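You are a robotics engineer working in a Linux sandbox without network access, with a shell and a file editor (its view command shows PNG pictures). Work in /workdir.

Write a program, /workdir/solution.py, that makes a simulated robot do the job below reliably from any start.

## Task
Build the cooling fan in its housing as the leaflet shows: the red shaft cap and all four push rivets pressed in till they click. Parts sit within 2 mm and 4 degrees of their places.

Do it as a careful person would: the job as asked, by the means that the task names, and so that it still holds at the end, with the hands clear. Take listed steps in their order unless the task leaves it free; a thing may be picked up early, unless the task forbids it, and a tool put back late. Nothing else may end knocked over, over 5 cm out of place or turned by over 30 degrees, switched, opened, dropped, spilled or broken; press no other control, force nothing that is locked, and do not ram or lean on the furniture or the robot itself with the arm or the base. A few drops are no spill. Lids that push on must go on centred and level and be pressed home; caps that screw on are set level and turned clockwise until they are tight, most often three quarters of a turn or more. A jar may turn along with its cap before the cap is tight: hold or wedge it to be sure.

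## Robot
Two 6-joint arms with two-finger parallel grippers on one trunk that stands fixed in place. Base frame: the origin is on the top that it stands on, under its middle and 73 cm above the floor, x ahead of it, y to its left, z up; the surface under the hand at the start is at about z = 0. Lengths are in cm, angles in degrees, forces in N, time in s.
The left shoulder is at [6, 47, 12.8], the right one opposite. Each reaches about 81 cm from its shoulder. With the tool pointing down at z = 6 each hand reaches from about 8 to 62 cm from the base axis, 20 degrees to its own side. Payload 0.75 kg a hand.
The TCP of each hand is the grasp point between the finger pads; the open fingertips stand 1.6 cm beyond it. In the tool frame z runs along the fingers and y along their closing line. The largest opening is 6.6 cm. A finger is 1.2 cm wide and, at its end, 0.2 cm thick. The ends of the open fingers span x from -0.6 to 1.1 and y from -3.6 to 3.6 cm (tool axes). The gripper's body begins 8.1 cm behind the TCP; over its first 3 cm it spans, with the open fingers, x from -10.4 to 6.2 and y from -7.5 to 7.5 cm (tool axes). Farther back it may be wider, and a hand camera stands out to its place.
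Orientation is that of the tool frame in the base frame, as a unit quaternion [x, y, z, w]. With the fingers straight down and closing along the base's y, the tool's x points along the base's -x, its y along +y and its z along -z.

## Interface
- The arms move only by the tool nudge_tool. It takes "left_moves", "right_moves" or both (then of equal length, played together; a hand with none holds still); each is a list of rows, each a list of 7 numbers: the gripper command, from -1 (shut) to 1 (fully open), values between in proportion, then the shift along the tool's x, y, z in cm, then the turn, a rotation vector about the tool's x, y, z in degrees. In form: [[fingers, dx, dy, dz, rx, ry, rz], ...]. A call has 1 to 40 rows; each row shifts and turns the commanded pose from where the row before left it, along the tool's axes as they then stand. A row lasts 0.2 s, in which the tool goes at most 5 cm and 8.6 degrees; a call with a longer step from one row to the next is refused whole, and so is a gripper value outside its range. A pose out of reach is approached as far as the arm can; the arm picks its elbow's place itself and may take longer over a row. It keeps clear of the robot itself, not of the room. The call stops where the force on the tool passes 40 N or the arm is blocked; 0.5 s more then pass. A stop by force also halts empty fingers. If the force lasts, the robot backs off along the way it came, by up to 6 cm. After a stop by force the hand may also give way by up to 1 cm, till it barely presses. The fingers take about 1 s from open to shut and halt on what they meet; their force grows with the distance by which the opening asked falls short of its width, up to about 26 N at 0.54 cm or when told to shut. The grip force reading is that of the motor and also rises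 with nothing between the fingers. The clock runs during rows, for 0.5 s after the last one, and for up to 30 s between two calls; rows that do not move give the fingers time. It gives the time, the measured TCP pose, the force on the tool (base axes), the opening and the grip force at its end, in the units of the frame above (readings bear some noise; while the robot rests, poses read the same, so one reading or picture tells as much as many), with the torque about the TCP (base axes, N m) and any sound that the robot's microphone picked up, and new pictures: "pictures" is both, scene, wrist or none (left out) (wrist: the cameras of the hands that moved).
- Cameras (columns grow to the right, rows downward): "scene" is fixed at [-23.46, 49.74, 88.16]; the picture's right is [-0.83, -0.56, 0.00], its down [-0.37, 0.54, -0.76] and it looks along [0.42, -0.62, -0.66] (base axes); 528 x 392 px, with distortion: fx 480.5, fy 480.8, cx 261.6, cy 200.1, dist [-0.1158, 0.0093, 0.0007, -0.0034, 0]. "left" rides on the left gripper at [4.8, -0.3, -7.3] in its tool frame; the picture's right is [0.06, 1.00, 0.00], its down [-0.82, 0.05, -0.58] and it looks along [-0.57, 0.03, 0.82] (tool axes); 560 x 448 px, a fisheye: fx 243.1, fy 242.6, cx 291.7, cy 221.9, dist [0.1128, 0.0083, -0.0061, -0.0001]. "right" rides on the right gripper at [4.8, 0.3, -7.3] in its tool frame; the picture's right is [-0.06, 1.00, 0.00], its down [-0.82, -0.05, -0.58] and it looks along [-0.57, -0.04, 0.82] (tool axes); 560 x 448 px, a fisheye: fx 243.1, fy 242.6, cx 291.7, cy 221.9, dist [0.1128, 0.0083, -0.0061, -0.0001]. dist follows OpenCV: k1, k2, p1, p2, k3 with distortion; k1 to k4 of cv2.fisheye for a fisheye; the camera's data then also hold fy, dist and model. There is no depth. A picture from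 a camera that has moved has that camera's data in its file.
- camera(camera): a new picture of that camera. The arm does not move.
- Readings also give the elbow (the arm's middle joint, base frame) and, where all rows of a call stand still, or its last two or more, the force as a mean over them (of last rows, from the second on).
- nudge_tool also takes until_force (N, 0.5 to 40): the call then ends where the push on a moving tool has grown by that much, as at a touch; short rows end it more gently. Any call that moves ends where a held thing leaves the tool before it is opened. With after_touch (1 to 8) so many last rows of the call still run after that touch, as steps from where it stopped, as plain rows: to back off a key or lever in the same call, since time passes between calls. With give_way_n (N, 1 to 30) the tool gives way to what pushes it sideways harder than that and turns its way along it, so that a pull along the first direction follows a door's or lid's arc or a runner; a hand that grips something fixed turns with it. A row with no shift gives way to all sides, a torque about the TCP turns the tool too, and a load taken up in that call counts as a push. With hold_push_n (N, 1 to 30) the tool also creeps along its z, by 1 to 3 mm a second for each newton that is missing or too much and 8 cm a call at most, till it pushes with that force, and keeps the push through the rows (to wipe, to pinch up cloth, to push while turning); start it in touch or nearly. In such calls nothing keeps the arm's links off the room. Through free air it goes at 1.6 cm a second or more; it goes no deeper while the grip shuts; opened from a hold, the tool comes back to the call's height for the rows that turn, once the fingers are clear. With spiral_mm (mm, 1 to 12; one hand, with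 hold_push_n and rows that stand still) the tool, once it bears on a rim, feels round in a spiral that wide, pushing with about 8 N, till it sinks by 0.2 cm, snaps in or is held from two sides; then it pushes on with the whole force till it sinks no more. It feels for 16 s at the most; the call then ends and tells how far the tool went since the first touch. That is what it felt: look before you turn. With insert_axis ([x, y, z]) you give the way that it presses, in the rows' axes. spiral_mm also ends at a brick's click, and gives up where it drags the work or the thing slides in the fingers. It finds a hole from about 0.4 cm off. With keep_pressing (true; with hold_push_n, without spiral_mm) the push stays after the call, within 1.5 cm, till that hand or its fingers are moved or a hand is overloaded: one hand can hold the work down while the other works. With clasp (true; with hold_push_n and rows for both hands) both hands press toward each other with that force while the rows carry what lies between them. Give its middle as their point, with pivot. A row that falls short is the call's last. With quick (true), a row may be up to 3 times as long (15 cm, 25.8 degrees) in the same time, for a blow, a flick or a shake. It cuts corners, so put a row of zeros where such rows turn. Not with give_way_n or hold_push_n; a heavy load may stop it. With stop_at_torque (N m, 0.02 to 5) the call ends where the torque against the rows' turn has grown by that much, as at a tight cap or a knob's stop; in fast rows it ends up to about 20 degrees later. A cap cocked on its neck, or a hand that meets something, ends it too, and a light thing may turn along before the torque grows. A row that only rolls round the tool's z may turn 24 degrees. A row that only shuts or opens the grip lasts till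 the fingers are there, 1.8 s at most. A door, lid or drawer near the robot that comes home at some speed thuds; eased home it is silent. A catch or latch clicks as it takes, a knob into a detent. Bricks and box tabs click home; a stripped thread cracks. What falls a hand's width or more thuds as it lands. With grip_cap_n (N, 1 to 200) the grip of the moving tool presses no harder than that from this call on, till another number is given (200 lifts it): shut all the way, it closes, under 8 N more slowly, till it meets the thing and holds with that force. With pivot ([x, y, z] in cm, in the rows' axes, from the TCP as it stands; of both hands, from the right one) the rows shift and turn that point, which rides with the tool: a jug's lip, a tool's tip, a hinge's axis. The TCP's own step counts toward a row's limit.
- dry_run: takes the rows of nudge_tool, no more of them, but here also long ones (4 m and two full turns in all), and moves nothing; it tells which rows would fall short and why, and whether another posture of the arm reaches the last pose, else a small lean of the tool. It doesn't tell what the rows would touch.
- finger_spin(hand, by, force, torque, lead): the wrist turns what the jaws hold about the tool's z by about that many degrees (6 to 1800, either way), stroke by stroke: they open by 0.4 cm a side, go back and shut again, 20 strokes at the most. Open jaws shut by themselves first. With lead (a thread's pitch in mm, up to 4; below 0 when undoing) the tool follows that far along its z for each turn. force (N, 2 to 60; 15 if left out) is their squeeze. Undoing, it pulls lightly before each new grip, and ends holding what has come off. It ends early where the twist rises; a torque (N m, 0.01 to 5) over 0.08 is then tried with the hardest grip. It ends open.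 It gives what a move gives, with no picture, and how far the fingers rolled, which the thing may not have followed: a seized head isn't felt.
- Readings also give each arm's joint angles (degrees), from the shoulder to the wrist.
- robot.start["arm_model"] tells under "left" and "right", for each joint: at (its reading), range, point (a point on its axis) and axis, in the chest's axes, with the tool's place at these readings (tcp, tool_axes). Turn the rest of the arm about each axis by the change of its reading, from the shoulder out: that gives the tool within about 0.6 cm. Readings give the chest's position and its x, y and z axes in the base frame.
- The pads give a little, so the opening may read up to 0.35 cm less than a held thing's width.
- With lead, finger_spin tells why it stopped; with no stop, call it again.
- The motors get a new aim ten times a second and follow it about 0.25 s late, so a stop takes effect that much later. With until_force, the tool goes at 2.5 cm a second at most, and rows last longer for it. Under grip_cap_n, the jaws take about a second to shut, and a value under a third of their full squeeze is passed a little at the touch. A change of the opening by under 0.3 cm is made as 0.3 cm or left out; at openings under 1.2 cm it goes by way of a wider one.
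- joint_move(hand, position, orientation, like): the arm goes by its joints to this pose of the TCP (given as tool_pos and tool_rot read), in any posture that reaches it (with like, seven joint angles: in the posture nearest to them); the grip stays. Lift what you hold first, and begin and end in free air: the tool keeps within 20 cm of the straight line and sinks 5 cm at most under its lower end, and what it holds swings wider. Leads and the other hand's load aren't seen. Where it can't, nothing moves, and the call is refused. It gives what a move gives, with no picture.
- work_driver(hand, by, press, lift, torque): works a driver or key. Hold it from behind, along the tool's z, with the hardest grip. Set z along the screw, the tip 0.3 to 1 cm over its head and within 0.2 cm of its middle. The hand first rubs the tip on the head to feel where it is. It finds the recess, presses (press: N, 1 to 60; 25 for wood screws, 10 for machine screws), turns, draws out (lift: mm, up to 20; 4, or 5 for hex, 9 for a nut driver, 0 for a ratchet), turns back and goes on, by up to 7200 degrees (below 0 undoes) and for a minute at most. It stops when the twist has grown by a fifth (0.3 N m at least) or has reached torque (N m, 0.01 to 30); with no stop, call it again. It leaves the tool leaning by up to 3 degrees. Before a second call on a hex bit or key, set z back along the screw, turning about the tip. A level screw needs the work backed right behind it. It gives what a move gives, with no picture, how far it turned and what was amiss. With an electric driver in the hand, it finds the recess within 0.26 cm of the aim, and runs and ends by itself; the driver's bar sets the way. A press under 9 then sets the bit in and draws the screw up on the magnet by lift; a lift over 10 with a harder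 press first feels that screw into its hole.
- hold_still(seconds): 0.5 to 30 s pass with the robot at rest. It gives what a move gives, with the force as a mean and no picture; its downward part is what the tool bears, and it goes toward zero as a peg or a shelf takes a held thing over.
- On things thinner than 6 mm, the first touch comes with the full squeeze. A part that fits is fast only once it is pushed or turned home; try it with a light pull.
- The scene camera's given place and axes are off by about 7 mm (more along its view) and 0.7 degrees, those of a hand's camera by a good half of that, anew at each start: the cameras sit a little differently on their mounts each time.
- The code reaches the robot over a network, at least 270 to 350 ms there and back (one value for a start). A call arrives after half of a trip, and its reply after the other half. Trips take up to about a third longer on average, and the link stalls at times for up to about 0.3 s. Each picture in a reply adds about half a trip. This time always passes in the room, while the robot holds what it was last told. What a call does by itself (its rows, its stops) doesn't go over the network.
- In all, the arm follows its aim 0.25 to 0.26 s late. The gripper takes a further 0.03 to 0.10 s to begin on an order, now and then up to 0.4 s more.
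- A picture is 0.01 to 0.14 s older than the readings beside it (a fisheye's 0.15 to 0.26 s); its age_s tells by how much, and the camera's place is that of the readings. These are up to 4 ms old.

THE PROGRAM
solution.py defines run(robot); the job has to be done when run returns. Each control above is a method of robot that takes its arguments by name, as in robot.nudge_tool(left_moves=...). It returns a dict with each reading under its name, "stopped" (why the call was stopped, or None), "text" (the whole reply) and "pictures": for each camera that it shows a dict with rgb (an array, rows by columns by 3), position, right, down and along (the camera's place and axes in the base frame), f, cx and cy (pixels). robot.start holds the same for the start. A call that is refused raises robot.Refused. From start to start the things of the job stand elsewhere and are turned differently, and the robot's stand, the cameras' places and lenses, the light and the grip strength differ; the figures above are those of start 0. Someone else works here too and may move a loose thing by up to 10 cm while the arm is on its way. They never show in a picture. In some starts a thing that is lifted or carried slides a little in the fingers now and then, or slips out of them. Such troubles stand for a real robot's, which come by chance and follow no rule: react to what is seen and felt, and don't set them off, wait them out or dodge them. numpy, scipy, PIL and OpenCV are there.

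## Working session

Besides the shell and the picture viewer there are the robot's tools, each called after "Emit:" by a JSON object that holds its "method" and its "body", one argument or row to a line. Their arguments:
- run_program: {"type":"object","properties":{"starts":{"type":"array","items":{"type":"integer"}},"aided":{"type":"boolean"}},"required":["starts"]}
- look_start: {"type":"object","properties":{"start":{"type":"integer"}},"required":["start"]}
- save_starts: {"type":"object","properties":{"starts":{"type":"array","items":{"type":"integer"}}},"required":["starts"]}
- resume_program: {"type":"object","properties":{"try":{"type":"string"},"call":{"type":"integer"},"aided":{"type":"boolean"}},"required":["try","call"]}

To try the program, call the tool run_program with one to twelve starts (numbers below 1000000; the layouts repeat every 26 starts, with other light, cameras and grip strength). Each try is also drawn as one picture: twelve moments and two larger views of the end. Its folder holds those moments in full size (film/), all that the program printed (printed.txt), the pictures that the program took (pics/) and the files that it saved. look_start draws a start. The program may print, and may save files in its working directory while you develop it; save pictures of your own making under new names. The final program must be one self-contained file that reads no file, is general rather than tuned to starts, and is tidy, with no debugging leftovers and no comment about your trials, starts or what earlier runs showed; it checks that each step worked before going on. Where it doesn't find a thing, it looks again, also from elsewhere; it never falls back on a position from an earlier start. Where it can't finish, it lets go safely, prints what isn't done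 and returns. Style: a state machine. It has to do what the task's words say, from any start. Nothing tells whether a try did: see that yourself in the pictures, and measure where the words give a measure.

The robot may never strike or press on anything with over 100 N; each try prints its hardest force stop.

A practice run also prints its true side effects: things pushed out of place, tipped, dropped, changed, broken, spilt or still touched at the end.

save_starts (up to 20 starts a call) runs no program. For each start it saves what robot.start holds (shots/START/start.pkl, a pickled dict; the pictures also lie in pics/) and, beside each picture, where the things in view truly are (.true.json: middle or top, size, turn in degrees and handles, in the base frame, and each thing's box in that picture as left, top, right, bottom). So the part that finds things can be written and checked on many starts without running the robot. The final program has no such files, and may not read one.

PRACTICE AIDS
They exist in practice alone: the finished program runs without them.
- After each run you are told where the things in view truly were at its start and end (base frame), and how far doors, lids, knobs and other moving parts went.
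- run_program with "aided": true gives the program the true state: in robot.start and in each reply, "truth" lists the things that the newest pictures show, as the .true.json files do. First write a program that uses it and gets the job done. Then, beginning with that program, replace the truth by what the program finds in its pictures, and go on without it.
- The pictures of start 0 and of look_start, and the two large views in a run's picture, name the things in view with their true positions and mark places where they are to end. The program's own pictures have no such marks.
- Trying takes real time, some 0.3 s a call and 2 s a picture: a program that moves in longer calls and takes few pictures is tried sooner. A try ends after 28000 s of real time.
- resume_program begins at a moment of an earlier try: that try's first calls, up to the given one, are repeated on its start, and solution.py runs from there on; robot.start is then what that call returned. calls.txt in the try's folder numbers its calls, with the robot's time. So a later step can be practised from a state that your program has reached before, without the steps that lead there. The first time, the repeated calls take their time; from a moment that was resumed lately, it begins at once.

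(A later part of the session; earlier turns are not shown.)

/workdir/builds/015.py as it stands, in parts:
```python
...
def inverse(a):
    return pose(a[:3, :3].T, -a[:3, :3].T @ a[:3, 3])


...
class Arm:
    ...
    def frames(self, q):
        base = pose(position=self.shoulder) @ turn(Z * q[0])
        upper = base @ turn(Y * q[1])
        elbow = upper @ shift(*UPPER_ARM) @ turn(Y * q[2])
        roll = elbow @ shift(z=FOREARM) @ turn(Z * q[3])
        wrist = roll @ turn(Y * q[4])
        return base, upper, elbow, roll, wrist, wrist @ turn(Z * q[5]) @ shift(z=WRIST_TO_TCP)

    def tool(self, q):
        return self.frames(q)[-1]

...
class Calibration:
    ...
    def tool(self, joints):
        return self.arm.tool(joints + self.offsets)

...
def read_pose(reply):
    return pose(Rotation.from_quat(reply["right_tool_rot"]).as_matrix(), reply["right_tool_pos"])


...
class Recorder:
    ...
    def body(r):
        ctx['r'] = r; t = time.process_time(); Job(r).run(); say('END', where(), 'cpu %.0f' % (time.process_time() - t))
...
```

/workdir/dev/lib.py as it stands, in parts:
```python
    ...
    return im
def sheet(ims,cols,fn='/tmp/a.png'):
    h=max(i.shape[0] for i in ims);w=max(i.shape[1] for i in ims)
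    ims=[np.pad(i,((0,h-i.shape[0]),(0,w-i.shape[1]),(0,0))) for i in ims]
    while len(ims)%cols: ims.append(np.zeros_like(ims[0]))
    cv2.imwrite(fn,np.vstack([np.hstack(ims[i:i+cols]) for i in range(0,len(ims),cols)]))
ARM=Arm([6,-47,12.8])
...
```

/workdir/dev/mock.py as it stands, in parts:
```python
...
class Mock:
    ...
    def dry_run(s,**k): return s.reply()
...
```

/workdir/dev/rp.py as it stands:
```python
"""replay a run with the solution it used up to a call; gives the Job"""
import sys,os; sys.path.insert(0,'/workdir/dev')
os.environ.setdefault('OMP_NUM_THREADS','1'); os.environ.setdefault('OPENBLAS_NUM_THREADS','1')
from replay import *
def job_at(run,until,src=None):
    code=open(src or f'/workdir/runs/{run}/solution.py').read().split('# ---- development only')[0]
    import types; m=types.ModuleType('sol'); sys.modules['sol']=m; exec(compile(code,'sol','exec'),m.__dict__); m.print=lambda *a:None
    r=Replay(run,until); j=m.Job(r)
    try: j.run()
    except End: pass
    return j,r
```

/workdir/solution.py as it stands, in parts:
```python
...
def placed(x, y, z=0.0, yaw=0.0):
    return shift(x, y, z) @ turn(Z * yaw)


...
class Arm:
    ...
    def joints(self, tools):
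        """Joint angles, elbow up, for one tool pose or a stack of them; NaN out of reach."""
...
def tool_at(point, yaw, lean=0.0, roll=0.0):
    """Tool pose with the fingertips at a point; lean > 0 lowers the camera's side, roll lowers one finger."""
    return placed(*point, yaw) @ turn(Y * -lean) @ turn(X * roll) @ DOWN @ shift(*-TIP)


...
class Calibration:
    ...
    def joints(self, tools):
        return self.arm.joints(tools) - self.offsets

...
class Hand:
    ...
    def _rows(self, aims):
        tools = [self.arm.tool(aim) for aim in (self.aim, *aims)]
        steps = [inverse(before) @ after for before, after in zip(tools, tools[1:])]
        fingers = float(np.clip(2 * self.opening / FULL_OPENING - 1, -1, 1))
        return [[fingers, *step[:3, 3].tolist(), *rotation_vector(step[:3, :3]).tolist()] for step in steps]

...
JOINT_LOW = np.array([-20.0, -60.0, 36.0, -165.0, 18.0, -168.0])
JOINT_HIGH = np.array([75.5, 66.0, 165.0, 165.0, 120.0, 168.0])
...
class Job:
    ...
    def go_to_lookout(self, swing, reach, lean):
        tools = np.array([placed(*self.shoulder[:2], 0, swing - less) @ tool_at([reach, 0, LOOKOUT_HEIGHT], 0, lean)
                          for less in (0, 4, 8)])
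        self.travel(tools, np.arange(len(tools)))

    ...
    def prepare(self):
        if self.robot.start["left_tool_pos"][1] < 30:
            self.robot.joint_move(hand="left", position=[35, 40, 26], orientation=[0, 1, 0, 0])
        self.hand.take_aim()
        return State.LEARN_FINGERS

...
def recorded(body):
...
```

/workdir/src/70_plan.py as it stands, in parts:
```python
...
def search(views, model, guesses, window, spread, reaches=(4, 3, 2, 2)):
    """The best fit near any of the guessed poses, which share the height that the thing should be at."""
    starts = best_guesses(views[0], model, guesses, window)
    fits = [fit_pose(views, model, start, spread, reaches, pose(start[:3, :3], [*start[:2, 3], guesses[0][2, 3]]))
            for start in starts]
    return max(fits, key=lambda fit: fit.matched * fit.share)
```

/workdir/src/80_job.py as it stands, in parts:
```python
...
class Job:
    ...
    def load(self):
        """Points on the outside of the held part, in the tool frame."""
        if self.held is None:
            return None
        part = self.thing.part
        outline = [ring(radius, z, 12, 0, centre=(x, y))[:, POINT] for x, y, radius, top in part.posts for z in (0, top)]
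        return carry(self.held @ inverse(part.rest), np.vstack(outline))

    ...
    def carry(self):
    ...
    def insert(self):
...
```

```bash
cd /workdir && grep -rh "fall short\|dry_run" runs/*/out.txt runs/*/printed.txt 2>/dev/null | cut -c1-330 | sort | uniq -c | sort -rn | head -20; python - <<'E'
import pickle
s=pickle.load(open('/workdir/shots/0/start.pkl','rb'))
for k,v in s['arm_model']['right'].items(): print(k,v)
E
ls dev; ls runs
```

```text
      1 {'stopped': None, 'text': 'right hand would fall short: row 2 (row 2: joint 5 at its end (1 is at the shoulder); short by 82.7 cm and 0.0 degrees; no clear posture reaches the last pose from here)', 'right hand would fall short': 'row 2 (row 2: joint 5 at its end (1 is at the shoulder); short by 82.7 cm and 0.0 degrees; no clear
      1 DRY 20 90 right hand would fall short: row 3 (row 3: the arm would meet the robot's body; short by 17.7 cm and 0.0 degrees; no clear posture reaches the last pose from here)
      1 DRY 20 45 right hand would fall short: row 3 (row 3: the arm would meet the robot's body; short by 17.7 cm and 0.0 degrees; no clear posture reaches the last pose from here)
      1 DRY 20 225 right hand would fall short: row 3 (row 3: the arm would meet the robot's body; short by 17.6 cm and 0.0 degrees; no clear posture reaches the last pose from here)
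      1 DRY 20 180 right hand would fall short: row 3 (row 3: the arm would meet the robot's body; short by 17.7 cm and 0.0 degrees; no clear posture reaches the last pose from here)
      1 DRY 20 135 right hand would fall short: row 3 (row 3: the arm would meet the robot's body; short by 17.6 cm and 0.0 degrees; no clear posture reaches the last pose from here)
      1 DRY 20 0 right hand would fall short: row 3 (row 3: the arm would meet the robot's body; short by 17.7 cm and 0.0 degrees; no clear posture reaches the last pose from here)
      1 DRY 20 -90 right hand would fall short: row 3 (row 3: the arm would meet the robot's body; short by 17.5 cm and 0.0 degrees; no clear posture reaches the last pose from here)
      1 DRY 20 -45 right hand would fall short: row 3 (row 3: the arm would meet the robot's body; short by 17.6 cm and 0.0 degrees; no clear posture reaches the last pose from here)
      1 DRY 0 90 right hand would fall short: row 3 (row 3: the arm would meet the robot's body; short by 15.0 cm and 0.0 degrees; no clear posture reaches the last pose from here)
      1 DRY 0 45 right hand would fall short: row 3 (row 3: the arm would meet the robot's body; short by 15.0 cm and 0.0 degrees; no clear posture reaches the last pose from here)
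      1 DRY 0 225 right hand would fall short: row 3 (row 3: the arm would meet the robot's body; short by 14.8 cm and 0.0 degrees; no clear posture reaches the last pose from here)
      1 DRY 0 180 right hand would fall short: row 3 (row 3: the arm would meet the robot's body; short by 15.0 cm and 0.0 degrees; no clear posture reaches the last pose from here)
      1 DRY 0 135 right hand would fall short: row 3 (row 3: the arm would meet the robot's body; short by 14.8 cm and 0.0 degrees; no clear posture reaches the last pose from here)
      1 DRY 0 0 right hand would fall short: row 3 (row 3: the arm would meet the robot's body; short by 15.0 cm and 0.0 degrees; no clear posture reaches the last pose from here)
      1 DRY 0 -90 right hand would fall short: row 3 (row 3: the arm would meet the robot's body; short by 14.9 cm and 0.0 degrees; no clear posture reaches the last pose from here)
      1 DRY 0 -45 right hand would fall short: row 3 (row 3: the arm would meet the robot's body; short by 14.9 cm and 0.0 degrees; no clear posture reaches the last pose from here)
      1 DRY -90 90 right hand would fall short: row 1, 2, 3 (row 1: the arm would meet the robot's body; short by 12.0 cm and 23.0 degrees; no clear posture reaches the last pose from here)
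      1 DRY -90 45 right hand would fall short: row 1, 2, 3 (row 1: the arm would meet the robot's body; short by 12.0 cm and 5.0 degrees; no clear posture reaches the last pose from here)
      1 DRY -90 225 right hand would fall short: row 1, 2, 3 (row 1: the arm would meet the robot's body; short by 12.0 cm and 74.0 degrees; no clear posture reaches the last pose from here)
at [1.83, -12.83, 0.0, 86.42, -0.11, 107.45, 1.78]
range [[-175.0, 175.0], [-104.0, 70.0], [0.0, 0.0], [2.0, 178.0], [-175.0, 175.0], [-105.0, 126.0], [-175.0, 175.0]]
point [[6.0, -47.0, -4.8], [6.0, -47.0, 0.0], [6.0, -47.0, 0.0], [5.14, -47.03, 30.58], [24.32, -46.41, 36.23], [33.91, -46.11, 39.05], [33.72, -46.13, 28.58]]
axis [[0.0, 0.0, 1.0], [-0.032, 0.9995, 0.0], [0.0, 0.0, 0.0], [-0.032, 0.9995, 0.0], [0.9588, 0.0307, 0.2825], [-0.0314, 0.9995, -0.0019], [-0.0182, -0.0025, -0.9998]]
slides [False, False, False, False, False, False, False]
tcp [33.55, -46.16, 19.08]
tool_axes [[-0.9998, 0.0004, 0.0174], [0.0004, 1.0, -0.0025], [-0.0174, -0.0025, -0.9998]]
base0.py
cal_006_start0.pkl
exp1.py
exp2.py
geo0.py
kin0.py
layouts.py
lib.py
mock.py
mont.py
proto.py
proto_base.py
recorder.py
replay.py
riv1.py
rp.py
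shape0.py
st011.pkl
summ.py
surv1.py
trace.py
002_start1
004_start0
005_start0
006_start0
006_start2
006_start5
007_start0
008_start0
008_start1
009_start0
009_start1
010_start0
011_start0
012_start0
013_start0
014_start1
014_start13
014_start19
014_start24
014_start6
015_start0
015_start5
016_start1
016_start11
016_start14
016_start19
016_start22
016_start24
016_start3
016_start4
016_start6
016_start9
```

View /workdir/runs/016_start11/film.png

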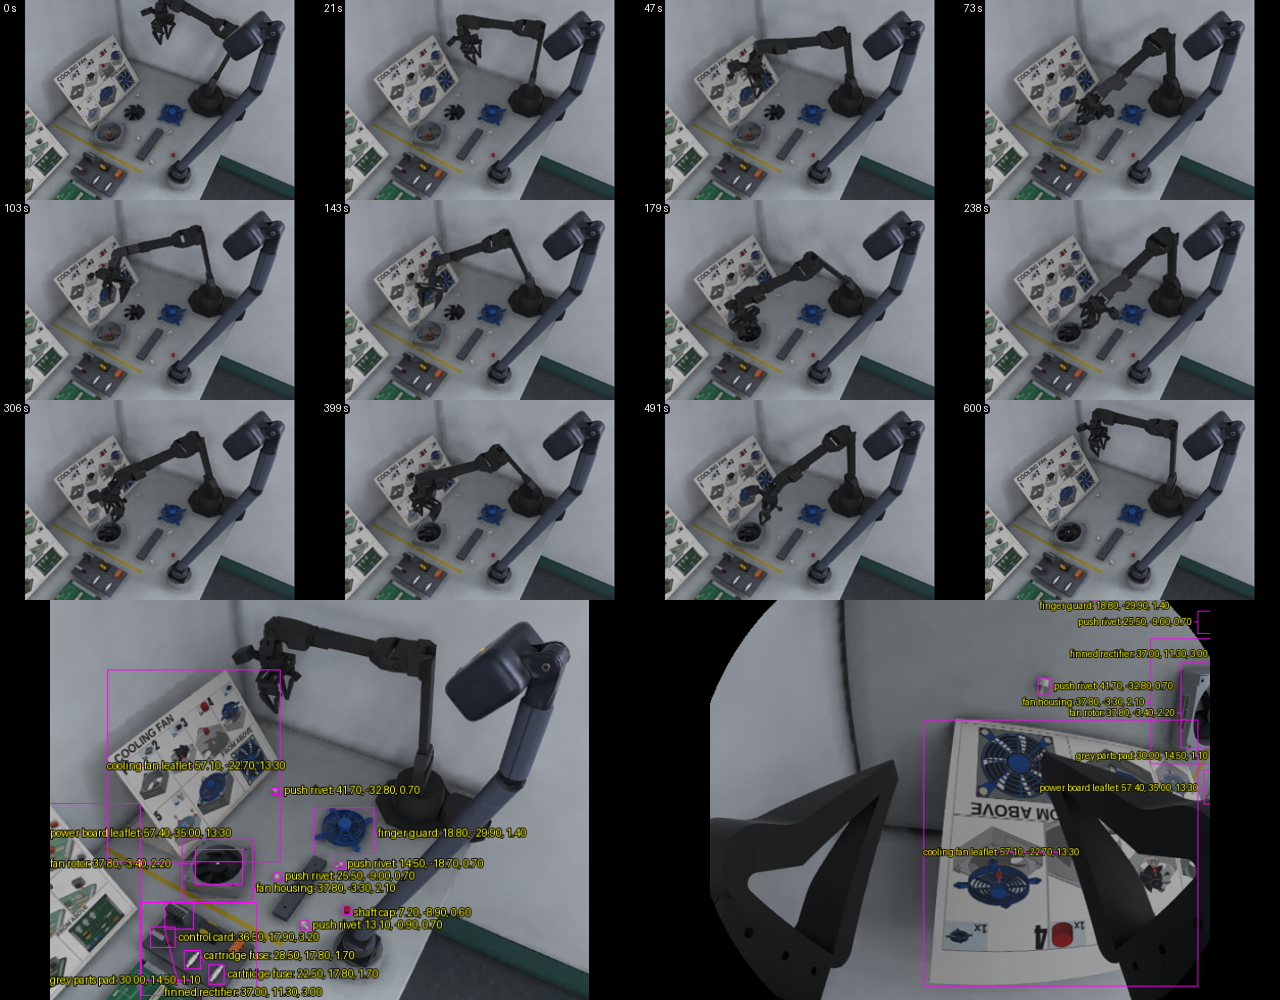

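```bash
cd /workdir && cat build.py && cat > dev/body.py <<'E'


def _body(r):
    job = Job(r); job.prepare(); job.go_to_lookout(55, 36, 0); h = job.hand
    rng = np.random.default_rng(1); out = []
    while len(out) < 900:
        reach = rng.uniform(14, 58); z = rng.choice([0.3, 0.3, 4, 10, 22]); yaw = rng.uniform(0, 360); lean = rng.uniform(-55, 55) * rng.choice([0, 1, 1, 1]); roll = rng.uniform(-15, 15) * rng.choice([0, 1])
        q = h.arm.joints(placed(*h.arm.shoulder[:2], 0, 0) @ tool_at([reach, 0, z], yaw, lean, roll))
        if np.isnan(q).any() or (q[1:] < JOINT_LOW[1:]).any() or (q[1:] > JOINT_HIGH[1:]).any(): continue
        q0 = q.copy(); q0[0] = 50
        lead = list(np.linspace(h.aim, q0, 9)[1:])
        q1s = 56 + 1.5 * np.arange(32)
        rows = h._rows(lead + [np.r_[a, q[1:]] for a in q1s])
        try: t = r.dry_run(right_moves=rows)['text']
        except r.Refused as e: t = 'REFUSED ' + str(e)
        out.append((q, t))
    pickle.dump(out, open('body.pkl', 'wb')); r.log = r.log[:3]
run = recorded(_body)
E
python build.py recorder body && tail -3 solution.py
```

```text
import glob,sys
s=''.join(open(f).read() for f in sorted(glob.glob('/workdir/src/*.py')))
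for f in sys.argv[1:]: s+=open(f'/workdir/dev/{f}.py').read()
compile(s,'solution.py','exec'); open('/workdir/solution.py','w').write(s); print(len(s.split('\n')),'lines')
1702 lines
        out.append((q, t))
    pickle.dump(out, open('body.pkl', 'wb')); r.log = r.log[:3]
run = recorded(_body)
```

Emit:
{"method": "run_program", "body": {
  "starts": [0]
}}

```text
start 0: the program ran to its end; ended at 352 s after 903 calls; force stops 0; side effects: none; picture: runs/017_start0/film.png
truly, at the start (base frame, cm): fan housing middle [29.7, -3.3, 2.1], turned 82.0 degrees; fan rotor middle [37.2, -20.0, 1.2], turned -90.0 degrees; finger guard middle [31.7, -41.8, 1.4], turned -52.0 degrees; shaft cap middle [10.5, -9.7, 0.6], turned 146.0 degrees; push rivet middle [24.3, -21.1, 0.7], turned -47.0 degrees; push rivet middle [19.6, 4.3, 0.7], turned -92.0 degrees; push rivet middle [39.9, -8.2, 0.7], turned -178.0 degrees; push rivet middle [14.9, -23.2, 0.7], turned -159.0 degrees; pink parts pad middle [30.0, 55.5, 0.6], turned -90.0 degrees; power board leaflet middle [57.4, 35.0, 13.3], turned -90.0 degrees; control card middle [36.5, 17.9, 3.2], turned 180.0 degrees; cartridge fuse middle [28.5, 17.8, 1.7], turned -90.0 degrees; cartridge fuse middle [22.5, 17.8, 1.7], turned -90.0 degrees; grey parts pad middle [30.0, 14.5, 1.1], turned -90.0 degrees; finned rectifier middle [37.0, 11.3, 3.0], turned 0.0 degrees; cooling fan leaflet middle [56.9, -22.8, 13.3], turned -91.0 degrees
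truly, at the end (base frame, cm): fan housing middle [29.7, -3.3, 2.1], turned 82.0 degrees; fan rotor middle [37.2, -20.0, 1.2], turned -90.0 degrees; finger guard middle [31.7, -41.8, 1.4], turned -52.0 degrees; shaft cap middle [10.5, -9.7, 0.6], turned 146.0 degrees; push rivet middle [24.3, -21.1, 0.7], turned -47.0 degrees; push rivet middle [19.6, 4.3, 0.7], turned -92.0 degrees; push rivet middle [39.9, -8.2, 0.7], turned -178.0 degrees; push rivet middle [14.9, -23.2, 0.7], turned -159.0 degrees; pink parts pad middle [30.0, 55.5, 0.6], turned -90.0 degrees; power board leaflet middle [57.4, 35.0, 13.3], turned -90.0 degrees; rivet rack middle [19.0, -9.0, 0.8], turned -90.0 degrees; cooling fan leaflet middle [56.9, -22.8, 13.3], turned -91.0 degrees; control card middle [36.5, 17.9, 3.2], turned 180.0 degrees; board transformer middle [29.0, 11.2, 2.9], turned 0.0 degrees; terminal block middle [22.0, 11.2, 2.0], turned -90.0 degrees; cartridge fuse middle [28.5, 17.8, 1.7], turned -90.0 degrees
```

```bash
cd /workdir && cat > /tmp/b1.py <<'E'
import sys; sys.path.insert(0,'/workdir/dev')
from lib import *
import re,collections
D=pickle.load(open('/workdir/runs/017_start0/body.pkl','rb'))
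C=collections.Counter(); R=[]
for q,t in D:
    m=re.search(r'short: row (\d+).*?\(row \d+: (.*?);',t)
    if not m: C[t[:60]]+=1; R.append((q,110,'')); continue
    k=int(m.group(1)); C[(m.group(2), k<=8)]+=1
    R.append((q,56+1.5*(k-9) if k>8 else 0,m.group(2)))
print(C)
A=np.array([np.r_[q[1:],l] for q,l,w in R if l>0])
print(collections.Counter(A[:,-1]))
pickle.dump(R,open('/tmp/R.pkl','wb'))
print(D[0][1])
import matplotlib; matplotlib.use('Agg'); import matplotlib.pyplot as P
f,ax=P.subplots(2,4,figsize=(16,8)); ax=ax.ravel()
for i in range(5): ax[i].plot(A[:,i],A[:,-1]+np.random.rand(len(A)),'.',ms=3); ax[i].set_title('q%d'%(i+2))
F=[ARM.frames(np.r_[0,a[:5]]) for a in A]
ax[5].plot([f_[4][0,3]-6 for f_ in F],A[:,-1],'.',ms=3); ax[5].set_title('wrist r')
ax[6].plot([f_[4][2,3] for f_ in F],A[:,-1],'.',ms=3); ax[6].set_title('wrist z')
ax[7].plot([f_[5][1,3]+47 for f_ in F],A[:,-1],'.',ms=3); ax[7].set_title('tcp side')
P.savefig('/tmp/a.png',dpi=70)
E
python /tmp/b1.py
```

```text
Counter({("the arm would meet the robot's body", False): 868, ("the arm would meet the robot's body", True): 32})
Counter({np.float64(78.5): 833, np.float64(77.0): 15, np.float64(75.5): 10, np.float64(74.0): 6, np.float64(56.0): 2, np.float64(63.5): 1, np.float64(69.5): 1})
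right hand would fall short: row 24, 25, 26, 27, 28, 29, 30, 31, 32, 33, 34, 35, 36, 37, 38, 39, 40 (row 24: the arm would meet the robot's body; short by 1.1 cm and 2.0 degrees; no clear posture reaches the last pose from here)Traceback (most recent call last):
  File "/tmp/b1.py", line 16, in <module>
    import matplotlib; matplotlib.use('Agg'); import matplotlib.pyplot as P
    ^^^^^^^^^^^^^^^^^
ModuleNotFoundError: No module named 'matplotlib'
```

```bash
cd /workdir && grep -v "^  settled\|  lower\|  bear" runs/016_start19/out.txt | cut -c1-170 | sed -n '/APPROACH finger guard/,/^2[0-9][0-9] CHOOSE/p' | head -70
```

```text
134 APPROACH finger guard t=240
  go 137 [  4.  -1. 123.  -0.  60.  -4.] cost 0.25/0.25 miss [0.21 0.26 0.39]
  search 138 guard_edges 224 0.91 at [ 36.64 -45.3   -0.09] d [-0.08 -0.01 -0.07 -0.02 -0.46 -0.04]
138 GRASP finger guard t=249
  grip 148 3.16 32.8
  held 150 ['129 0.69', '127 0.68'] [ 0.03 -0.02 -0.01 -0.82 -0.33  0.01] w 3.16
   T finger guard 35.8 -45.3 4.6 70.0 1 [3.2, 6.0]
150 CARRY finger guard t=265
  go 152 [62. 35. 62. -0. 87. 39.] cost 0.29/0.29 miss [-0.42 -0.15 -0.15]
   T finger guard 29.2 -1.7 8.1 84.0 1 [6.6, 9.5]
152 ALIGN finger guard t=272
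  held 153 ['149 0.80', '149 0.80'] [ 0.    0.01 -0.01  0.16  0.16  0.01] w 3.16
  fit_fan 153 8 1.00 [0.01 0.01 0.02 0.   0.   0.08]
  !! TROUBLE 153 the housing is not where it was | width 3.16 | []
153 RECOVER finger guard t=272
   T finger guard 29.2 -1.8 9.7 84.0 2 [8.1, 11.2]
155 SET_DOWN finger guard t=275
  go 157 [ 45.  18. 100.  -1.  65.  18.] cost 0.32/0.32 miss [-0.13  0.14 -0.42]
   T finger guard 34.2 -17.9 1.4 90.0 0 [0.0, 2.7]
162 CHOOSE finger guard t=286
162 APPROACH finger guard t=286
  go 165 [45. 17. 98.  0. 67. 16.] cost 0.02/0.02 miss [0.02 0.34 0.19]
  search 166 guard_edges 220 0.90 at [ 35.03 -17.87  -0.09] d [-0.09 -0.04 -0.17  0.17 -0.38 -0.12]
166 GRASP finger guard t=290
  grip 174 3.16 33.3
  held 176 ['131 0.70', '131 0.70'] [-0.01 -0.02  0.04 -0.88 -0.04  0.06] w 3.16
   T finger guard 34.2 -17.8 4.6 90.0 1 [3.1, 6.0]
176 CARRY finger guard t=304
  go 178 [62. 35. 63. -1. 85. 39.] cost 0.16/0.16 miss [-0.43 -0.43 -0.68]
   T finger guard 29.2 -2.0 7.5 85.0 1 [6.0, 9.0]
178 ALIGN finger guard t=307
  held 179 ['151 0.81', '151 0.81'] [ 0.    0.    0.   -0.1  -0.12 -0.03] w 3.16
  fit_fan 179 6 1.00 [0.01 0.02 0.03 0.01 0.   0.08]
  !! TROUBLE 179 the housing is not where it was | width 3.16 | []
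179 RECOVER finger guard t=308
   T finger guard 29.1 -2.0 9.1 84.0 1 [7.6, 10.6]
181 SET_DOWN finger guard t=311
  go 183 [ 45.  18. 100.  -1.  65.  18.] cost 0.31/0.31 miss [ 0.02 -0.23 -0.28]
188 CHOOSE finger guard t=321
188 APPROACH finger guard t=321
  go 191 [45. 17. 99. -0. 66. 17.] cost 0.02/0.02 miss [0.08 0.15 0.12]
  search 192 guard_edges 220 0.92 at [ 34.92 -18.03  -0.09] d [-0.   -0.01 -0.11  0.19 -0.35 -0.09]
192 GRASP finger guard t=325
  grip 196 3.16 33.2
  held 198 ['134 0.72', '134 0.72'] [-0.03 -0.01 -0.07 -0.86 -0.33 -0.02] w 3.16
198 CARRY finger guard t=334
  go 200 [62. 35. 62. -0. 86. 39.] cost 0.16/0.16 miss [-0.13 -0.19 -0.25]
   T finger guard 29.5 -1.8 8.0 84.0 1 [6.5, 9.4]
200 ALIGN finger guard t=337
  held 201 ['147 0.79', '147 0.79'] [ 0.    0.    0.    0.11 -0.05  0.01] w 3.16
  fit_fan 201 18 1.00 [ 0.02 -0.01  0.02  0.   -0.01  0.17]
  held 208 ['143 0.77', '143 0.77'] [ 0.   -0.    0.01  0.22  0.02 -0.01] w 3.16
  fit_fan 208 15 1.00 [-0.01  0.05  0.02  0.02 -0.04 -0.13]
   T finger guard 29.7 -1.5 6.2 84.0 1 [4.8, 7.6]
211 INSERT finger guard t=351
   T finger guard 29.7 -1.5 4.9 84.0 0 [3.5, 6.2]
216 RELEASE finger guard t=357
218 CHECK finger guard t=360
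  fit_fan 219 73 0.46 [ 0.19 -0.    0.02 -0.03  0.02 -0.03]
  search 219 guard_edges 199 0.86 at [30.49 -1.48  3.42] d [ 0.03  0.05 -0.06  0.18 -0.25  0.02]
219 CHOOSE finger guard t=361
```

```bash
cd /workdir && grep "T \|found\|boards\|TROUBLE\|APPROACH\|GRASP\|search\|  go" runs/016_start22/out.txt | cut -c1-190 | grep -v "head_edges\|cap_edges" | head -90
```

```text
   T fan housing 39.0 -3.2 2.1 54.0 0 [0.0, 4.2]
   T fan rotor 38.7 -20.6 1.2 -110.0 0 [0.0, 2.4]
   T finger guard 39.8 -40.5 1.4 122.0 0 [0.0, 2.7]
   T shaft cap 14.9 -21.9 0.6 1.0 0 [0.0, 1.1]
   T push rivet 19.4 -8.6 0.7 -9.0 90 [0.0, 1.3]
   T push rivet 27.3 -3.3 0.7 -8.0 90 [0.0, 1.3]
   T push rivet 22.7 -22.0 0.7 89.0 90 [0.0, 1.3]
   T push rivet 9.0 -13.0 0.7 102.0 90 [0.0, 1.3]
  go 3 [64.  4. 83. -0. 97.  0.] cost 0.00/0.00 miss [0.26 0.01 0.27]
  found rotor ['37.9 -20.2 -7 0.88']
  found finger guard ['39.4 -40.1 31 0.87']
  found shaft cap ['14.2 -21.8 0 0.89']
  found push rivet ['26.0 -2.8 -8 0.90', '22.0 -22.2 89 0.84', '8.3 -13.2 102 0.83', '18.2 -8.3 -10 0.82']
  boards ['49.7 -15.9 -2', '51.0 35.0 0'] boxes ['34.8 37.6 11.2 7.8', '34.0 15.0 6.5 10.5', '23.3 -8.8 2.0 9.1']
68 APPROACH rotor t=162
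  go 71 [ 43.  15. 103.  -9.  56.  57.] cost 0.36/0.36 miss [-0.06 -0.01 -0.18]
  search 72 rotor_edges 151 0.90 at [ 38.08 -20.24  -0.04] d [ 0.16 -0.02  0.07 -0.04 -0.31 -0.09]
72 GRASP rotor t=173
   T fan rotor 38.7 -20.3 4.1 -111.0 0 [2.9, 5.4]
  go 83 [55. 36. 60. -6. 77. 34.] cost 0.16/0.16 miss [ 0.08 -0.23  0.62]
   T fan rotor 39.0 -3.4 8.5 -79.0 0 [7.2, 9.7]
   T fan rotor 39.0 -3.2 5.9 -79.0 0 [4.7, 7.1]
90 INSERT rotor t=199
   T fan rotor 39.0 -3.2 2.2 -78.0 0 [1.0, 3.5]
  search 100 rotor_edges 79 0.47 at [38.1  -2.75  0.7 ] d [ -0.12   0.03  -0.3    0.25  -1.8  -10.43]
100 APPROACH shaft cap t=213
  go 103 [ 71.  -5. 133.  -2.  52.  14.] cost 0.36/0.36 miss [ 0.3  -0.19 -0.08]
104 GRASP shaft cap t=220
   T shaft cap 14.8 -21.6 3.7 1.0 0 [3.1, 4.2]
  go 113 [53. 43. 51. -1. 86. 76.] cost 0.63/0.63 miss [-0.07 -0.15  0.62]
   T shaft cap 38.8 -3.3 7.9 -84.0 1 [7.3, 8.4]
   T shaft cap 38.9 -3.2 5.4 -85.0 1 [4.8, 5.9]
124 INSERT shaft cap t=250
   T shaft cap 38.9 -3.2 4.5 -85.0 1 [3.9, 5.0]
   T fan housing 38.8 -3.4 2.1 54.0 0 [0.0, 4.2]
   T fan rotor 38.8 -3.4 2.2 -78.0 0 [1.0, 3.4]
   T shaft cap 38.8 -3.4 4.0 -85.0 0 [3.5, 4.6]
134 APPROACH finger guard t=266
  go 137 [ 11.   5. 116.  -2.  58.  43.] cost 0.44/0.44 miss [-0.03 -0.04 -0.03]
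  search 138 guard_edges 226 0.92 at [ 39.38 -40.12  -0.02] d [ 0.03 -0.04 -0.09  0.09 -0.26  0.09]
138 GRASP finger guard t=274
   T finger guard 39.7 -40.6 4.5 122.0 0 [3.1, 5.9]
  go 147 [ 54.  42.  48.  -2.  89. -26.] cost 0.62/0.62 miss [0.08 0.02 0.28]
   T finger guard 38.8 -3.4 8.1 -125.0 1 [6.6, 9.6]
   T finger guard 38.9 -3.3 6.1 -126.0 0 [4.7, 7.5]
154 INSERT finger guard t=300
   T finger guard 38.9 -3.3 4.9 -126.0 1 [3.5, 6.4]
  search 162 guard_edges 227 0.90 at [38.03 -2.91  3.43] d [-0.02  0.01 -0.05 -0.01  0.18  0.08]
162 APPROACH push rivet t=311
  go 165 [60. 31. 80. 12. 69. 52.] cost 2.65/2.65 miss [0.09 0.05 0.04]
  search 166 rivet_edges 49 0.86 at [26.3  -3.06  0.78] d [-0.03 -0.2   0.09  0.05  0.38  1.29]
166 GRASP push rivet t=319
  !! TROUBLE 173 the push rivet is not in the fingers | width 0.0 | []
   T push rivet 32.8 1.1 0.7 -154.0 90 [0.0, 1.3]
   T rivet rack 25.7 -8.9 1.8 -82.0 90 [0.0, 3.6]
  search 215 guarded_edges 193 0.78 at [38.01 -2.9  -0.02] d [ 0.08  0.06 -0.02  0.01 -0.3  -0.16]
  found rotor []
  found finger guard []
  found shaft cap []
  found push rivet ['18.2 -8.2 -9 0.88', '32.3 1.2 121 0.79', '22.1 -22.1 90 0.78', '8.2 -13.2 94 0.71']
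  boards ['49.7 -15.9 -2', '51.0 35.0 0'] boxes ['34.6 37.7 11.3 7.9', '34.3 15.0 10.5 6.6', '24.6 -8.0 4.3 1.5']
215 APPROACH push rivet t=417
  go 218 [ 73.  18. 102.  -2.  60. -95.] cost 0.39/0.39 miss [ 0.07 -0.25 -0.5 ]
  search 219 rivet_edges 22 0.32 at [18.15 -8.04  0.65] d [ -0.39   0.19  -0.01  -0.    -0.01 -27.01]
   T push rivet 21.7 -13.5 0.7 56.0 90 [-0.3, 1.6]
  found rotor []
  found finger guard []
  found shaft cap []
  found push rivet ['20.5 -12.9 -33 0.94', '22.0 -22.2 90 0.89', '32.3 1.1 119 0.80', '8.3 -13.3 104 0.67']
  boards ['49.7 -15.9 -2', '51.0 35.0 0'] boxes ['34.8 37.7 11.2 7.8', '34.2 14.8 6.8 10.7', '24.8 -8.8 1.6 7.8']
257 APPROACH push rivet t=503
  go 260 [ 68.  12. 111.  -2.  56. -76.] cost 0.26/0.26 miss [-0.16 -0.18 -0.36]
  search 261 rivet_edges 63 0.89 at [ 20.82 -13.11   0.7 ] d [ 0.08 -0.04  0.06 -0.13 -0.25 -1.08]
261 GRASP push rivet t=513
   T push rivet 21.6 -13.5 3.9 54.0 90 [3.0, 4.8]
  go 269 [ 26.  16. 107.  -2.  57. -71.] cost 0.54/0.54 miss [ 0.04 -0.33  0.06]
   T push rivet 41.6 -31.0 0.7 9.0 90 [-0.3, 1.6]
274 APPROACH push rivet t=536
  go 277 [ 27.  15. 106.  -2.  58. -71.] cost 0.06/0.06 miss [0.1  0.1  0.02]
  search 278 rivet_edges 64 0.91 at [ 41.01 -30.35   0.75] d [ 0.   -0.02  0.09 -0.11 -0.02  0.25]
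  go 281 [ 47.  37.  89. -42.  92. 142.] cost 0.00/0.00 miss [ 0.01  0.03 -0.03]
281 GRASP push rivet t=551
   T push rivet 41.5 -31.1 3.7 8.0 90 [2.8, 4.7]
  go 289 [ 49.  35.  72.  33.  53. 116.] cost 0.39/0.39 miss [ 0.   -0.07  0.22]
   T push rivet 37.7 4.0 7.4 -47.0 1 [6.3, 8.5]
   T push rivet 37.5 4.0 5.0 -46.0 1 [4.0, 6.1]
299 INSERT push rivet t=580
   T push rivet 37.6 3.9 4.1 -47.0 1 [3.0, 5.1]
310 APPROACH push rivet t=597
  go 313 [ 57.   1. 126.  -2.  53. -30.] cost 0.42/0.42 miss [ 0.17  0.21 -0.18]
```

```bash
cd /workdir && grep -A14 "^162 APPROACH" runs/016_start22/out.txt | cut -c1-200; cat > /tmp/c1.py <<'E'
import sys; sys.path.insert(0,'/workdir/dev')
from rp import *
import numpy as np,cv2
np.set_printoptions(precision=2,suppress=True,linewidth=170)
j,r=job_at('016_start22',166); m=sys.modules['sol']
print(j.thing.place, j.grip)
for n in range(163,176):
    o=r.log[n][2]
    if 'right_tool_pos' in o: 
        t=j.calibration.tool(j.hand.arm.joints(m.read_pose(o))); print(n,r.log[n][0],m.carry(t,m.TIP),o['right_ft_force'],o['right_grip_width'],o['right_grasp_force'],o.get('file'))
for b in j.boxes: print(m.inverse(b.to_local),b.core,b.top)
im=cv2.imread(r.log[166][2]['file']); 
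print([ (t['name'],t['centre'],t['yaw'],t.get('size')) for t in r.log[166][2]['truth']])
cv2.imwrite('/tmp/a.png',cv2.resize((255*(im/255.)**.7).astype(np.uint8),None,fx=2,fy=2,interpolation=cv2.INTER_CUBIC))
E
python /tmp/c1.py
```

```text
162 APPROACH push rivet t=311
  go 165 [60. 31. 80. 12. 69. 52.] cost 2.65/2.65 miss [0.09 0.05 0.04]
  search 166 rivet_edges 49 0.86 at [26.3  -3.06  0.78] d [-0.03 -0.2   0.09  0.05  0.38  1.29]
166 GRASP push rivet t=319
  settled 1 [-0.06 -0.06  0.08] [0.26 0.04 0.21]
  settled 4 [-0.32  0.07 -0.09] [-0.56 -0.02  0.35]
  grip 173 0.0 22.0
  !! TROUBLE 173 the push rivet is not in the fingers | width 0.0 | []
   T push rivet 32.8 1.1 0.7 -154.0 90 [0.0, 1.3]
   T rivet rack 25.7 -8.9 1.8 -82.0 90 [0.0, 3.6]
173 RECOVER push rivet t=329
176 SURVEY push rivet t=333
  fan (array([38.01, -2.96]), -36)
201 CIRCLE push rivet t=373
  search 215 guarded_edges 193 0.78 at [38.01 -2.9  -0.02] d [ 0.08  0.06 -0.02  0.01 -0.3  -0.16]
[[ 0.99  0.12  0.   26.  ]
 [-0.12  0.99  0.   -3.02]
 [ 0.    0.    1.    0.13]
 [ 0.    0.    0.    1.  ]] Grip(tool=array([[-0.95, -0.24, -0.2 ,  0.45],
       [-0.25,  0.96,  0.07, -0.04],
       [ 0.17,  0.12, -0.98,  1.93],
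       [ 0.  ,  0.  ,  0.  ,  1.  ]]), opening=2.2, widths=(0.9, 1.9), cost=0.900277777777778, fits=False)
163 nudge_tool [38.17 -2.8   8.74] [6.6, 9.5, -0.2] 2.24 0.0 None
165 nudge_tool [25.97 -2.73  3.5 ] [-0.5, 0.4, 2.3] 2.24 0.2 None
166 nudge_tool [25.96 -2.75  3.48] [0.1, 0.5, 1.0] 2.24 0.2 /workdir/runs/016_start22/pics/199_right.png
167 nudge_tool [25.78 -3.06  2.02] [0.6, 1.1, 2.4] 2.24 0.0 None
168 nudge_tool [25.74 -3.05  1.16] [-1.3, -2.9, 6.4] 2.22 0.0 None
169 nudge_tool [26.13 -2.86  1.14] [-0.5, 0.7, 9.0] 2.24 0.0 None
170 nudge_tool [26.26 -2.84  1.08] [1.2, -1.5, 11.5] 2.24 0.6 None
171 nudge_tool [26.05 -3.11  0.2 ] [2.1, -1.8, 7.6] 2.2 0.0 None
172 nudge_tool [25.52 -2.93  0.45] [0.6, -0.5, -3.2] 2.24 0.1 None
173 nudge_tool [25.51 -2.83  0.55] [1.8, 0.7, -2.8] 0.0 22.0 None
174 nudge_tool [25.5  -2.82  0.6 ] [0.4, 0.1, -3.1] 2.2 0.1 None
175 nudge_tool [25.55 -2.77  2.5 ] [0.4, 0.1, -2.3] 2.2 0.0 None
[[ 0.   -1.    0.   34.8 ]
 [ 1.    0.    0.   37.58]
 [ 0.    0.    1.    0.  ]
 [ 0.    0.    0.    1.  ]] [11.17  7.8 ] 5.5
[[ 0.   -1.    0.   34.05]
 [ 1.    0.    0.   15.  ]
 [ 0.    0.    1.    0.  ]
 [ 0.    0.    0.    1.  ]] [ 6.45 10.5 ] 5.4825
[[ 1.   -0.04  0.   23.26]
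 [ 0.04  1.    0.   -8.77]
 [ 0.    0.    1.    0.  ]
 [ 0.    0.    0.    1.  ]] [1.99 9.13] 1.6941162943840027
[('fan housing', [38.8, -3.4, 2.1], 54.0, [12.4, 12.4, 4.2]), ('fan rotor', [38.8, -3.4, 2.2], -78.0, [10.7, 10.8, 2.4]), ('finger guard', [38.8, -3.4, 4.9], -126.0, [11.8, 11.8, 2.7]), ('shaft cap', [38.8, -3.4, 4.0], -85.0, [1.6, 1.6, 1.1]), ('push rivet', [19.4, -8.6, 0.7], -9.0, [1.3, 1.3, 2.1]), ('push rivet', [27.3, -3.3, 0.7], -8.0, [1.3, 1.3, 2.1]), ('push rivet', [22.7, -22.0, 0.7], 89.0, [1.3, 1.3, 2.1]), ('push rivet', [9.0, -13.0, 0.7], 102.0, [1.3, 1.3, 2.1]), ('rivet rack', [24.0, -9.0, 0.8], -90.0, [18.0, 3.6, 1.5]), ('terminal block', [27.0, 11.2, 2.0], -90.0, [3.2, 1.6, 2.5]), ('board transformer', [34.0, 11.2, 2.9], 0.0, [4.2, 3.2, 4.3]), ('grey parts pad', [35.0, 14.5, 1.1], -90.0, [12.0, 21.0, 2.1]), ('finned rectifier', [42.0, 11.3, 3.0], 0.0, [5.0, 2.6, 4.5]), ('cartridge fuse', [27.5, 17.8, 1.7], -90.0, [3.8, 1.0, 1.0]), ('pink parts pad', [35.0, 55.5, 0.6], -90.0, [12.0, 21.0, 1.2]), ('cartridge fuse', [33.5, 17.8, 1.7], -90.0, [3.8, 1.0, 1.0])]
```

View /tmp/a.png

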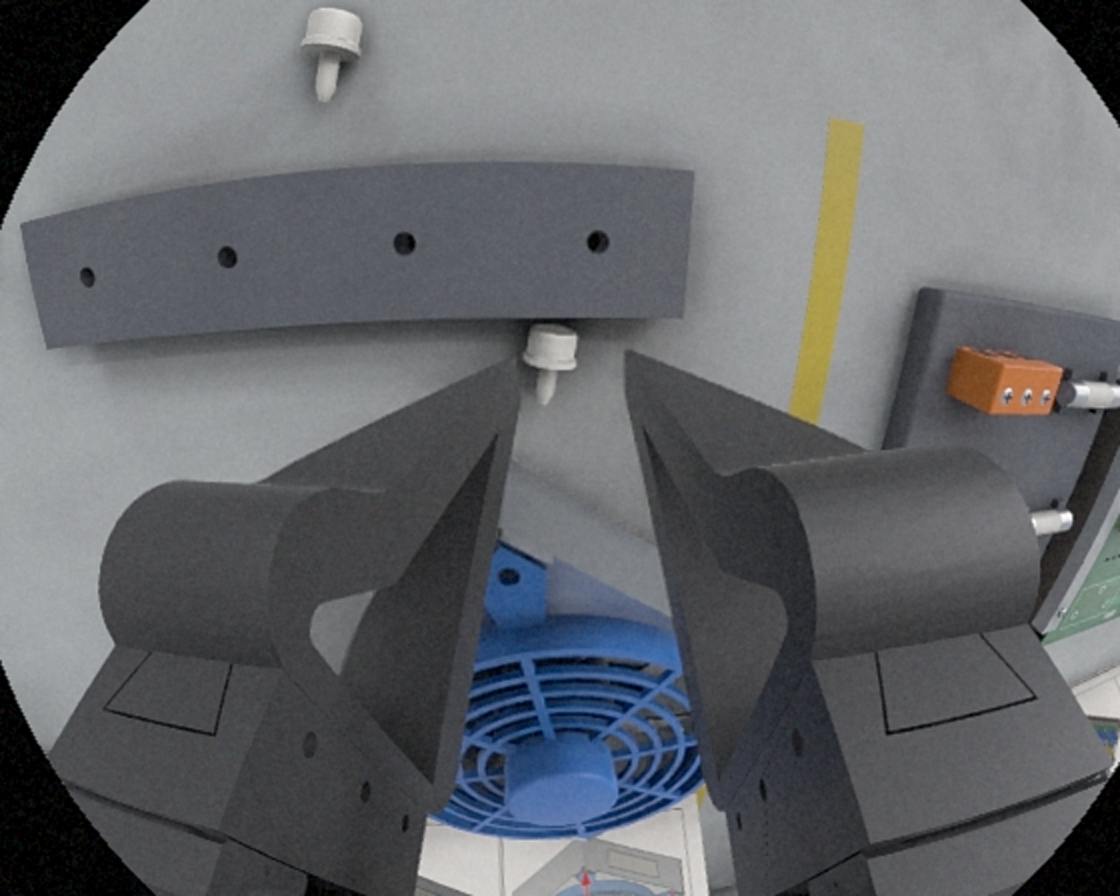

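```bash
cd /workdir && cat dev/layouts.py; cat dev/mock.py; grep -B12 -A12 "TROUBLE 314" runs/016_start6/out.txt | cut -c1-200; grep "boards" runs/016_*/out.txt | awk -F: '!s[$1]++' | cut -c1-230
```

```text
import json,numpy as np
def layout(s):
    seen={}
    for c in ['scene','right','left']:
        for t in json.load(open(f'/workdir/shots/{s}/pics/000_{c}.true.json'))['things']: seen[(t['name'],tuple(t['centre']))]=t
    return list(seen.values())
def boxd(t,p,half=None):
    a=np.radians(t['yaw']); d=np.array(p[:2])-t['centre'][:2]; l=np.abs([d@[np.cos(a),np.sin(a)],d@[-np.sin(a),np.cos(a)]])-np.array(t['size'][:2])/2
    return np.linalg.norm(np.maximum(l,0))+min(l.max(),0)
if __name__=='__main__':
  for s in range(26):
    L=layout(s); g=lambda n:[t for t in L if t['name']==n]; f=lambda n:(g(n)[0]['centre'][:2]+[int(g(n)[0]['yaw'])] if g(n) else None)
    near=[]
    for t in g('push rivet')+g('shaft cap'):
        d,n=min((boxd(u,t['centre']),u['name']) for u in L if u is not t and u['name'] not in('fan rotor','finger guard'))
        if d<3.5: near.append('%s-%s %.1f'%(t['name'][-3:],n[-7:],d))
    print(s,'H',f('fan housing'),'leaf',f('cooling fan leaflet'),'nb',f('power board leaflet'),'pad',f('grey parts pad'),'rack',f('rivet rack'),len(g('push rivet')),near)
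"""kinematic dry run of the state machine with true places instead of pictures"""
exec(open('/workdir/dev/lib.py').read())
from layouts import layout
FRICTION_PLAY*=0; SAG_AT_REST*=0; SAG_PER_LEVER*=0
class Refused(Exception): pass
class Mock:
    Refused=Refused
    def __init__(s,n):
        s.start=pickle.load(open(f'/workdir/shots/{n}/start.pkl','rb')); s.T=rpose(s.start); s.w=6.6; s.calls=0; s.rows=0; s.job=None
    def reply(s,text=''):
        s.calls+=1
        return dict(right_tool_pos=s.T[:3,3].copy(),right_tool_rot=Rotation.from_matrix(s.T[:3,:3]).as_quat(),right_grip_width=s.w,text=text,stopped=None,t=0,pictures=s.start['pictures'])
    def joint_move(s,hand,position,orientation): return s.reply()
    def dry_run(s,**k): return s.reply()
    def nudge_tool(s,right_moves,**k):
        for r in right_moves:
            assert np.linalg.norm(r[1:4])<=5 and np.linalg.norm(r[4:])<=8.6,r
            s.T=s.T@pose(turn(r[4:])[:3,:3],r[1:4]); s.rows+=1
        s.w=(r[0]+1)*3.3
        if s.w==0: s.w=np.mean(s.job.grip.widths)
        return s.reply()
def lowest(j,solids):
    return clearance(j.hand.tool[None],j.hand.opening,solids)[0]
class MJ(Job):
    def learn_fingers(s): s.go_to_lookout(64,36,-5); s.calibration.finger_fit=1; return State.SURVEY
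    def find_fan(s,v): t=[t for t in s.L if t['name']=='fan housing'][0]; return placed(*t['centre'][:2],0,t['yaw'])
    def map(s):
        s.loose=[]; s.boxes=[]; s.boards=[]
        for t in s.L:
            w=placed(*t['centre'][:2],0,t['yaw']); n=t['name']
            if 'leaflet' in n: s.boards.append(w@turn(Z*90)@shift(-9.95))
            elif n=='rivet rack': s.boxes.append(Solid(w,9.2,2,1.7))
            elif n=='grey parts pad': s.boxes.append(Solid(w,6.2,10.7,5.3))
            for p in (ROTOR,CAP,GUARD,RIVET):
                if n.endswith(p.name): s.loose.append(Thing(p,(w@shift(-.44) if p is RIVET else w)@p.rest))
        if not any(b[1,3]<0 for b in s.boards): s.boards.append(shift(47.4+5*any(t['centre'][0]>34 for t in s.L if t['name']=='grey parts pad'),-22))
        return State.CHOOSE
    def fit_held(s,v): pass
    def fit_fan(s,v): return Fit(s.fan,None,100,100)
    def press(s): s.hand.clicks+=1; return State.RELEASE
    def travel(s,tools,costs):
        i=super().travel(tools,costs)
        if costs[i]>np.min(costs)+1e-9: s.note.append('[alt %.2f>%.2f]'%(costs[i],np.min(costs)))
        s.last=costs[i]; return i
    def grasp(s):
        g=s.grip; room=clearance((s.thing.place@g.tool)[None],g.opening,s.solids())[0]
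        s.note.append('%s%s%.1f'%(s.thing.part.name.split()[-1][:2],'L' if g is LEANING_GRIP else '[%d]'%abs(wrapped(heading(g.tool[:3,1])-90,180)) if not g.fits else ':',s.last)+('(%.2f)'%room if room<.3 else '')); return super().grasp()
    def carry(s): o=super().carry(); s.note.append('>%.1f'%s.last); return o
Hand.look=lambda s:(s._send([s.aim]),None)[1]
def search(views,model,guesses,*a): return Fit(guesses[0] if model is not housing_edges else J.fan,None,100,100)
def locate(part,views,place,window): return Fit(place@part.rest,None,100,100)
def add(s,v,f): s.sightings.append(1); return f.pose
Calibration.add_sighting=add
for n in map(int,sys.argv[1:]):
    r=Mock(n); J=MJ(r); r.job=J; J.L=layout(n); J.note=[]; t0=time.time(); J.run(); print(n,r.calls,r.rows,'%.0fs'%(time.time()-t0),' '.join(J.note),flush=True)
  search 299 head_edges 16 0.67 at [32.5  -6.55  4.18] d [0.07 0.03 0.13 0.03 0.02 0.  ]
299 CHOOSE push rivet t=535
299 APPROACH push rivet t=535
  go 302 [49. 48. 49.  3. 73. 32.] cost 1.79/1.79 miss [-0.01  0.06 -0.05]
  search 303 rivet_edges 49 0.84 at [45.75 -1.78  0.77] d [  0.51  -0.2    0.13   0.39  -0.08 144.06]
303 APPROACH push rivet t=546
  go 306 [48. 41. 63.  5. 58. -7.] cost 1.95/1.95 miss [ 0.1  -0.06 -0.56]
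  search 307 rivet_edges 52 0.68 at [45.68 -1.93  0.88] d [-0.07 -0.16  0.1  -0.19 -0.26 -1.15]
307 GRASP push rivet t=552
  settled 2 [-0.03 -0.02  0.02] [-0.24 -0.05  0.12]
  settled 3 [-0.04  0.07 -0.04] [-0.1  0.2 -0.4]
  grip 314 0.81 28.1
  !! TROUBLE 314 the push rivet is not in the fingers | width 0.81 | []
   T push rivet 45.3 -1.3 0.7 45.0 88 [-0.2, 1.5]
314 RECOVER push rivet t=562
   T push rivet 45.3 -1.3 0.7 53.0 90 [-0.1, 1.4]
317 SURVEY push rivet t=566
  fan None
342 SURVEY push rivet t=605
  fan (array([ 38.06, -11.53]), 4)
367 CIRCLE push rivet t=643
  search 373 guarded_edges 217 0.79 at [ 38.07 -11.46  -0.05] d [-0.02 -0.02 -0.05 -0.1   0.29 -0.  ]
  search 377 guarded_edges 213 0.77 at [ 38.08 -11.51  -0.13] d [ 0.01 -0.04 -0.13 -0.16 -0.01 -0.02]
  search 381 guarded_edges 180 0.72 at [ 38.05 -11.43  -0.08] d [-0.03  0.08 -0.08  0.16 -0.05 -0.26]
381 MAP push rivet t=686
runs/016_start1/out.txt:  boards ['52.1 30.3 0', '50.3 -34.4 4'] boxes ['40.4 50.1 2.5 5.5', '35.9 32.2 11.2 7.9', '35.0 9.8 6.5 10.6', '23.9 -14.0 2.0 9.2']
runs/016_start11/out.txt:  boards ['46.2 -21.0 1', '44.6 36.1 2'] boxes ['31.8 53.7 5.1 1.2', '28.1 37.5 7.9 10.8', '28.2 15.8 10.6 6.4', '17.8 -8.0 1.9 9.1']
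runs/016_start14/out.txt:  boards ['51.5 -22.5 0', '52.0 35.0 0'] boxes ['39.9 53.5 1.4 5.4', '34.3 28.1 10.4 20.0', '23.8 -8.8 9.1 2.0']
runs/016_start19/out.txt:  boards ['48.0 34.3 0', '46.6 -14.6 5'] boxes ['31.5 37.2 10.9 7.9', '31.0 14.8 10.6 6.7', '19.8 -9.2 2.0 9.3']
runs/016_start22/out.txt:  boards ['49.7 -15.9 -2', '51.0 35.0 0'] boxes ['34.8 37.6 11.2 7.8', '34.0 15.0 6.5 10.5', '23.3 -8.8 2.0 9.1']
runs/016_start24/out.txt:  boards ['49.2 -23.7 4', '51.3 34.6 0'] boxes ['35.2 40.4 15.0 8.4', '34.4 14.8 6.5 10.7', '23.2 -9.0 9.2 2.1']
runs/016_start3/out.txt:  boards ['46.8 29.8 0', '46.4 -26.6 -1'] boxes ['34.7 51.0 3.9 5.5', '30.1 31.9 8.0 11.4', '29.5 9.5 10.6 6.4', '18.4 -14.2 9.1 2.0']
runs/016_start4/out.txt:  boards ['44.1 -21.1 0', '46.8 35.4 1'] boxes ['30.3 37.5 7.9 10.9', '30.0 15.1 6.8 10.5', '19.2 -8.7 2.0 9.2']
runs/016_start6/out.txt:  boards ['53.5 29.4 -0', '50.7 -28.8 0'] boxes ['42.1 49.7 2.4 5.5', '37.5 31.7 11.3 7.9', '36.4 9.1 6.5 10.5', '25.1 -14.6 9.2 1.9']
runs/016_start9/out.txt:  boards ['51.0 -27.5 4', '51.7 34.6 0'] boxes ['35.5 37.5 10.9 7.9', '34.6 14.8 6.4 10.6', '23.8 -9.0 9.0 2.0', '11.3 42.8 4.2 2.8']
```

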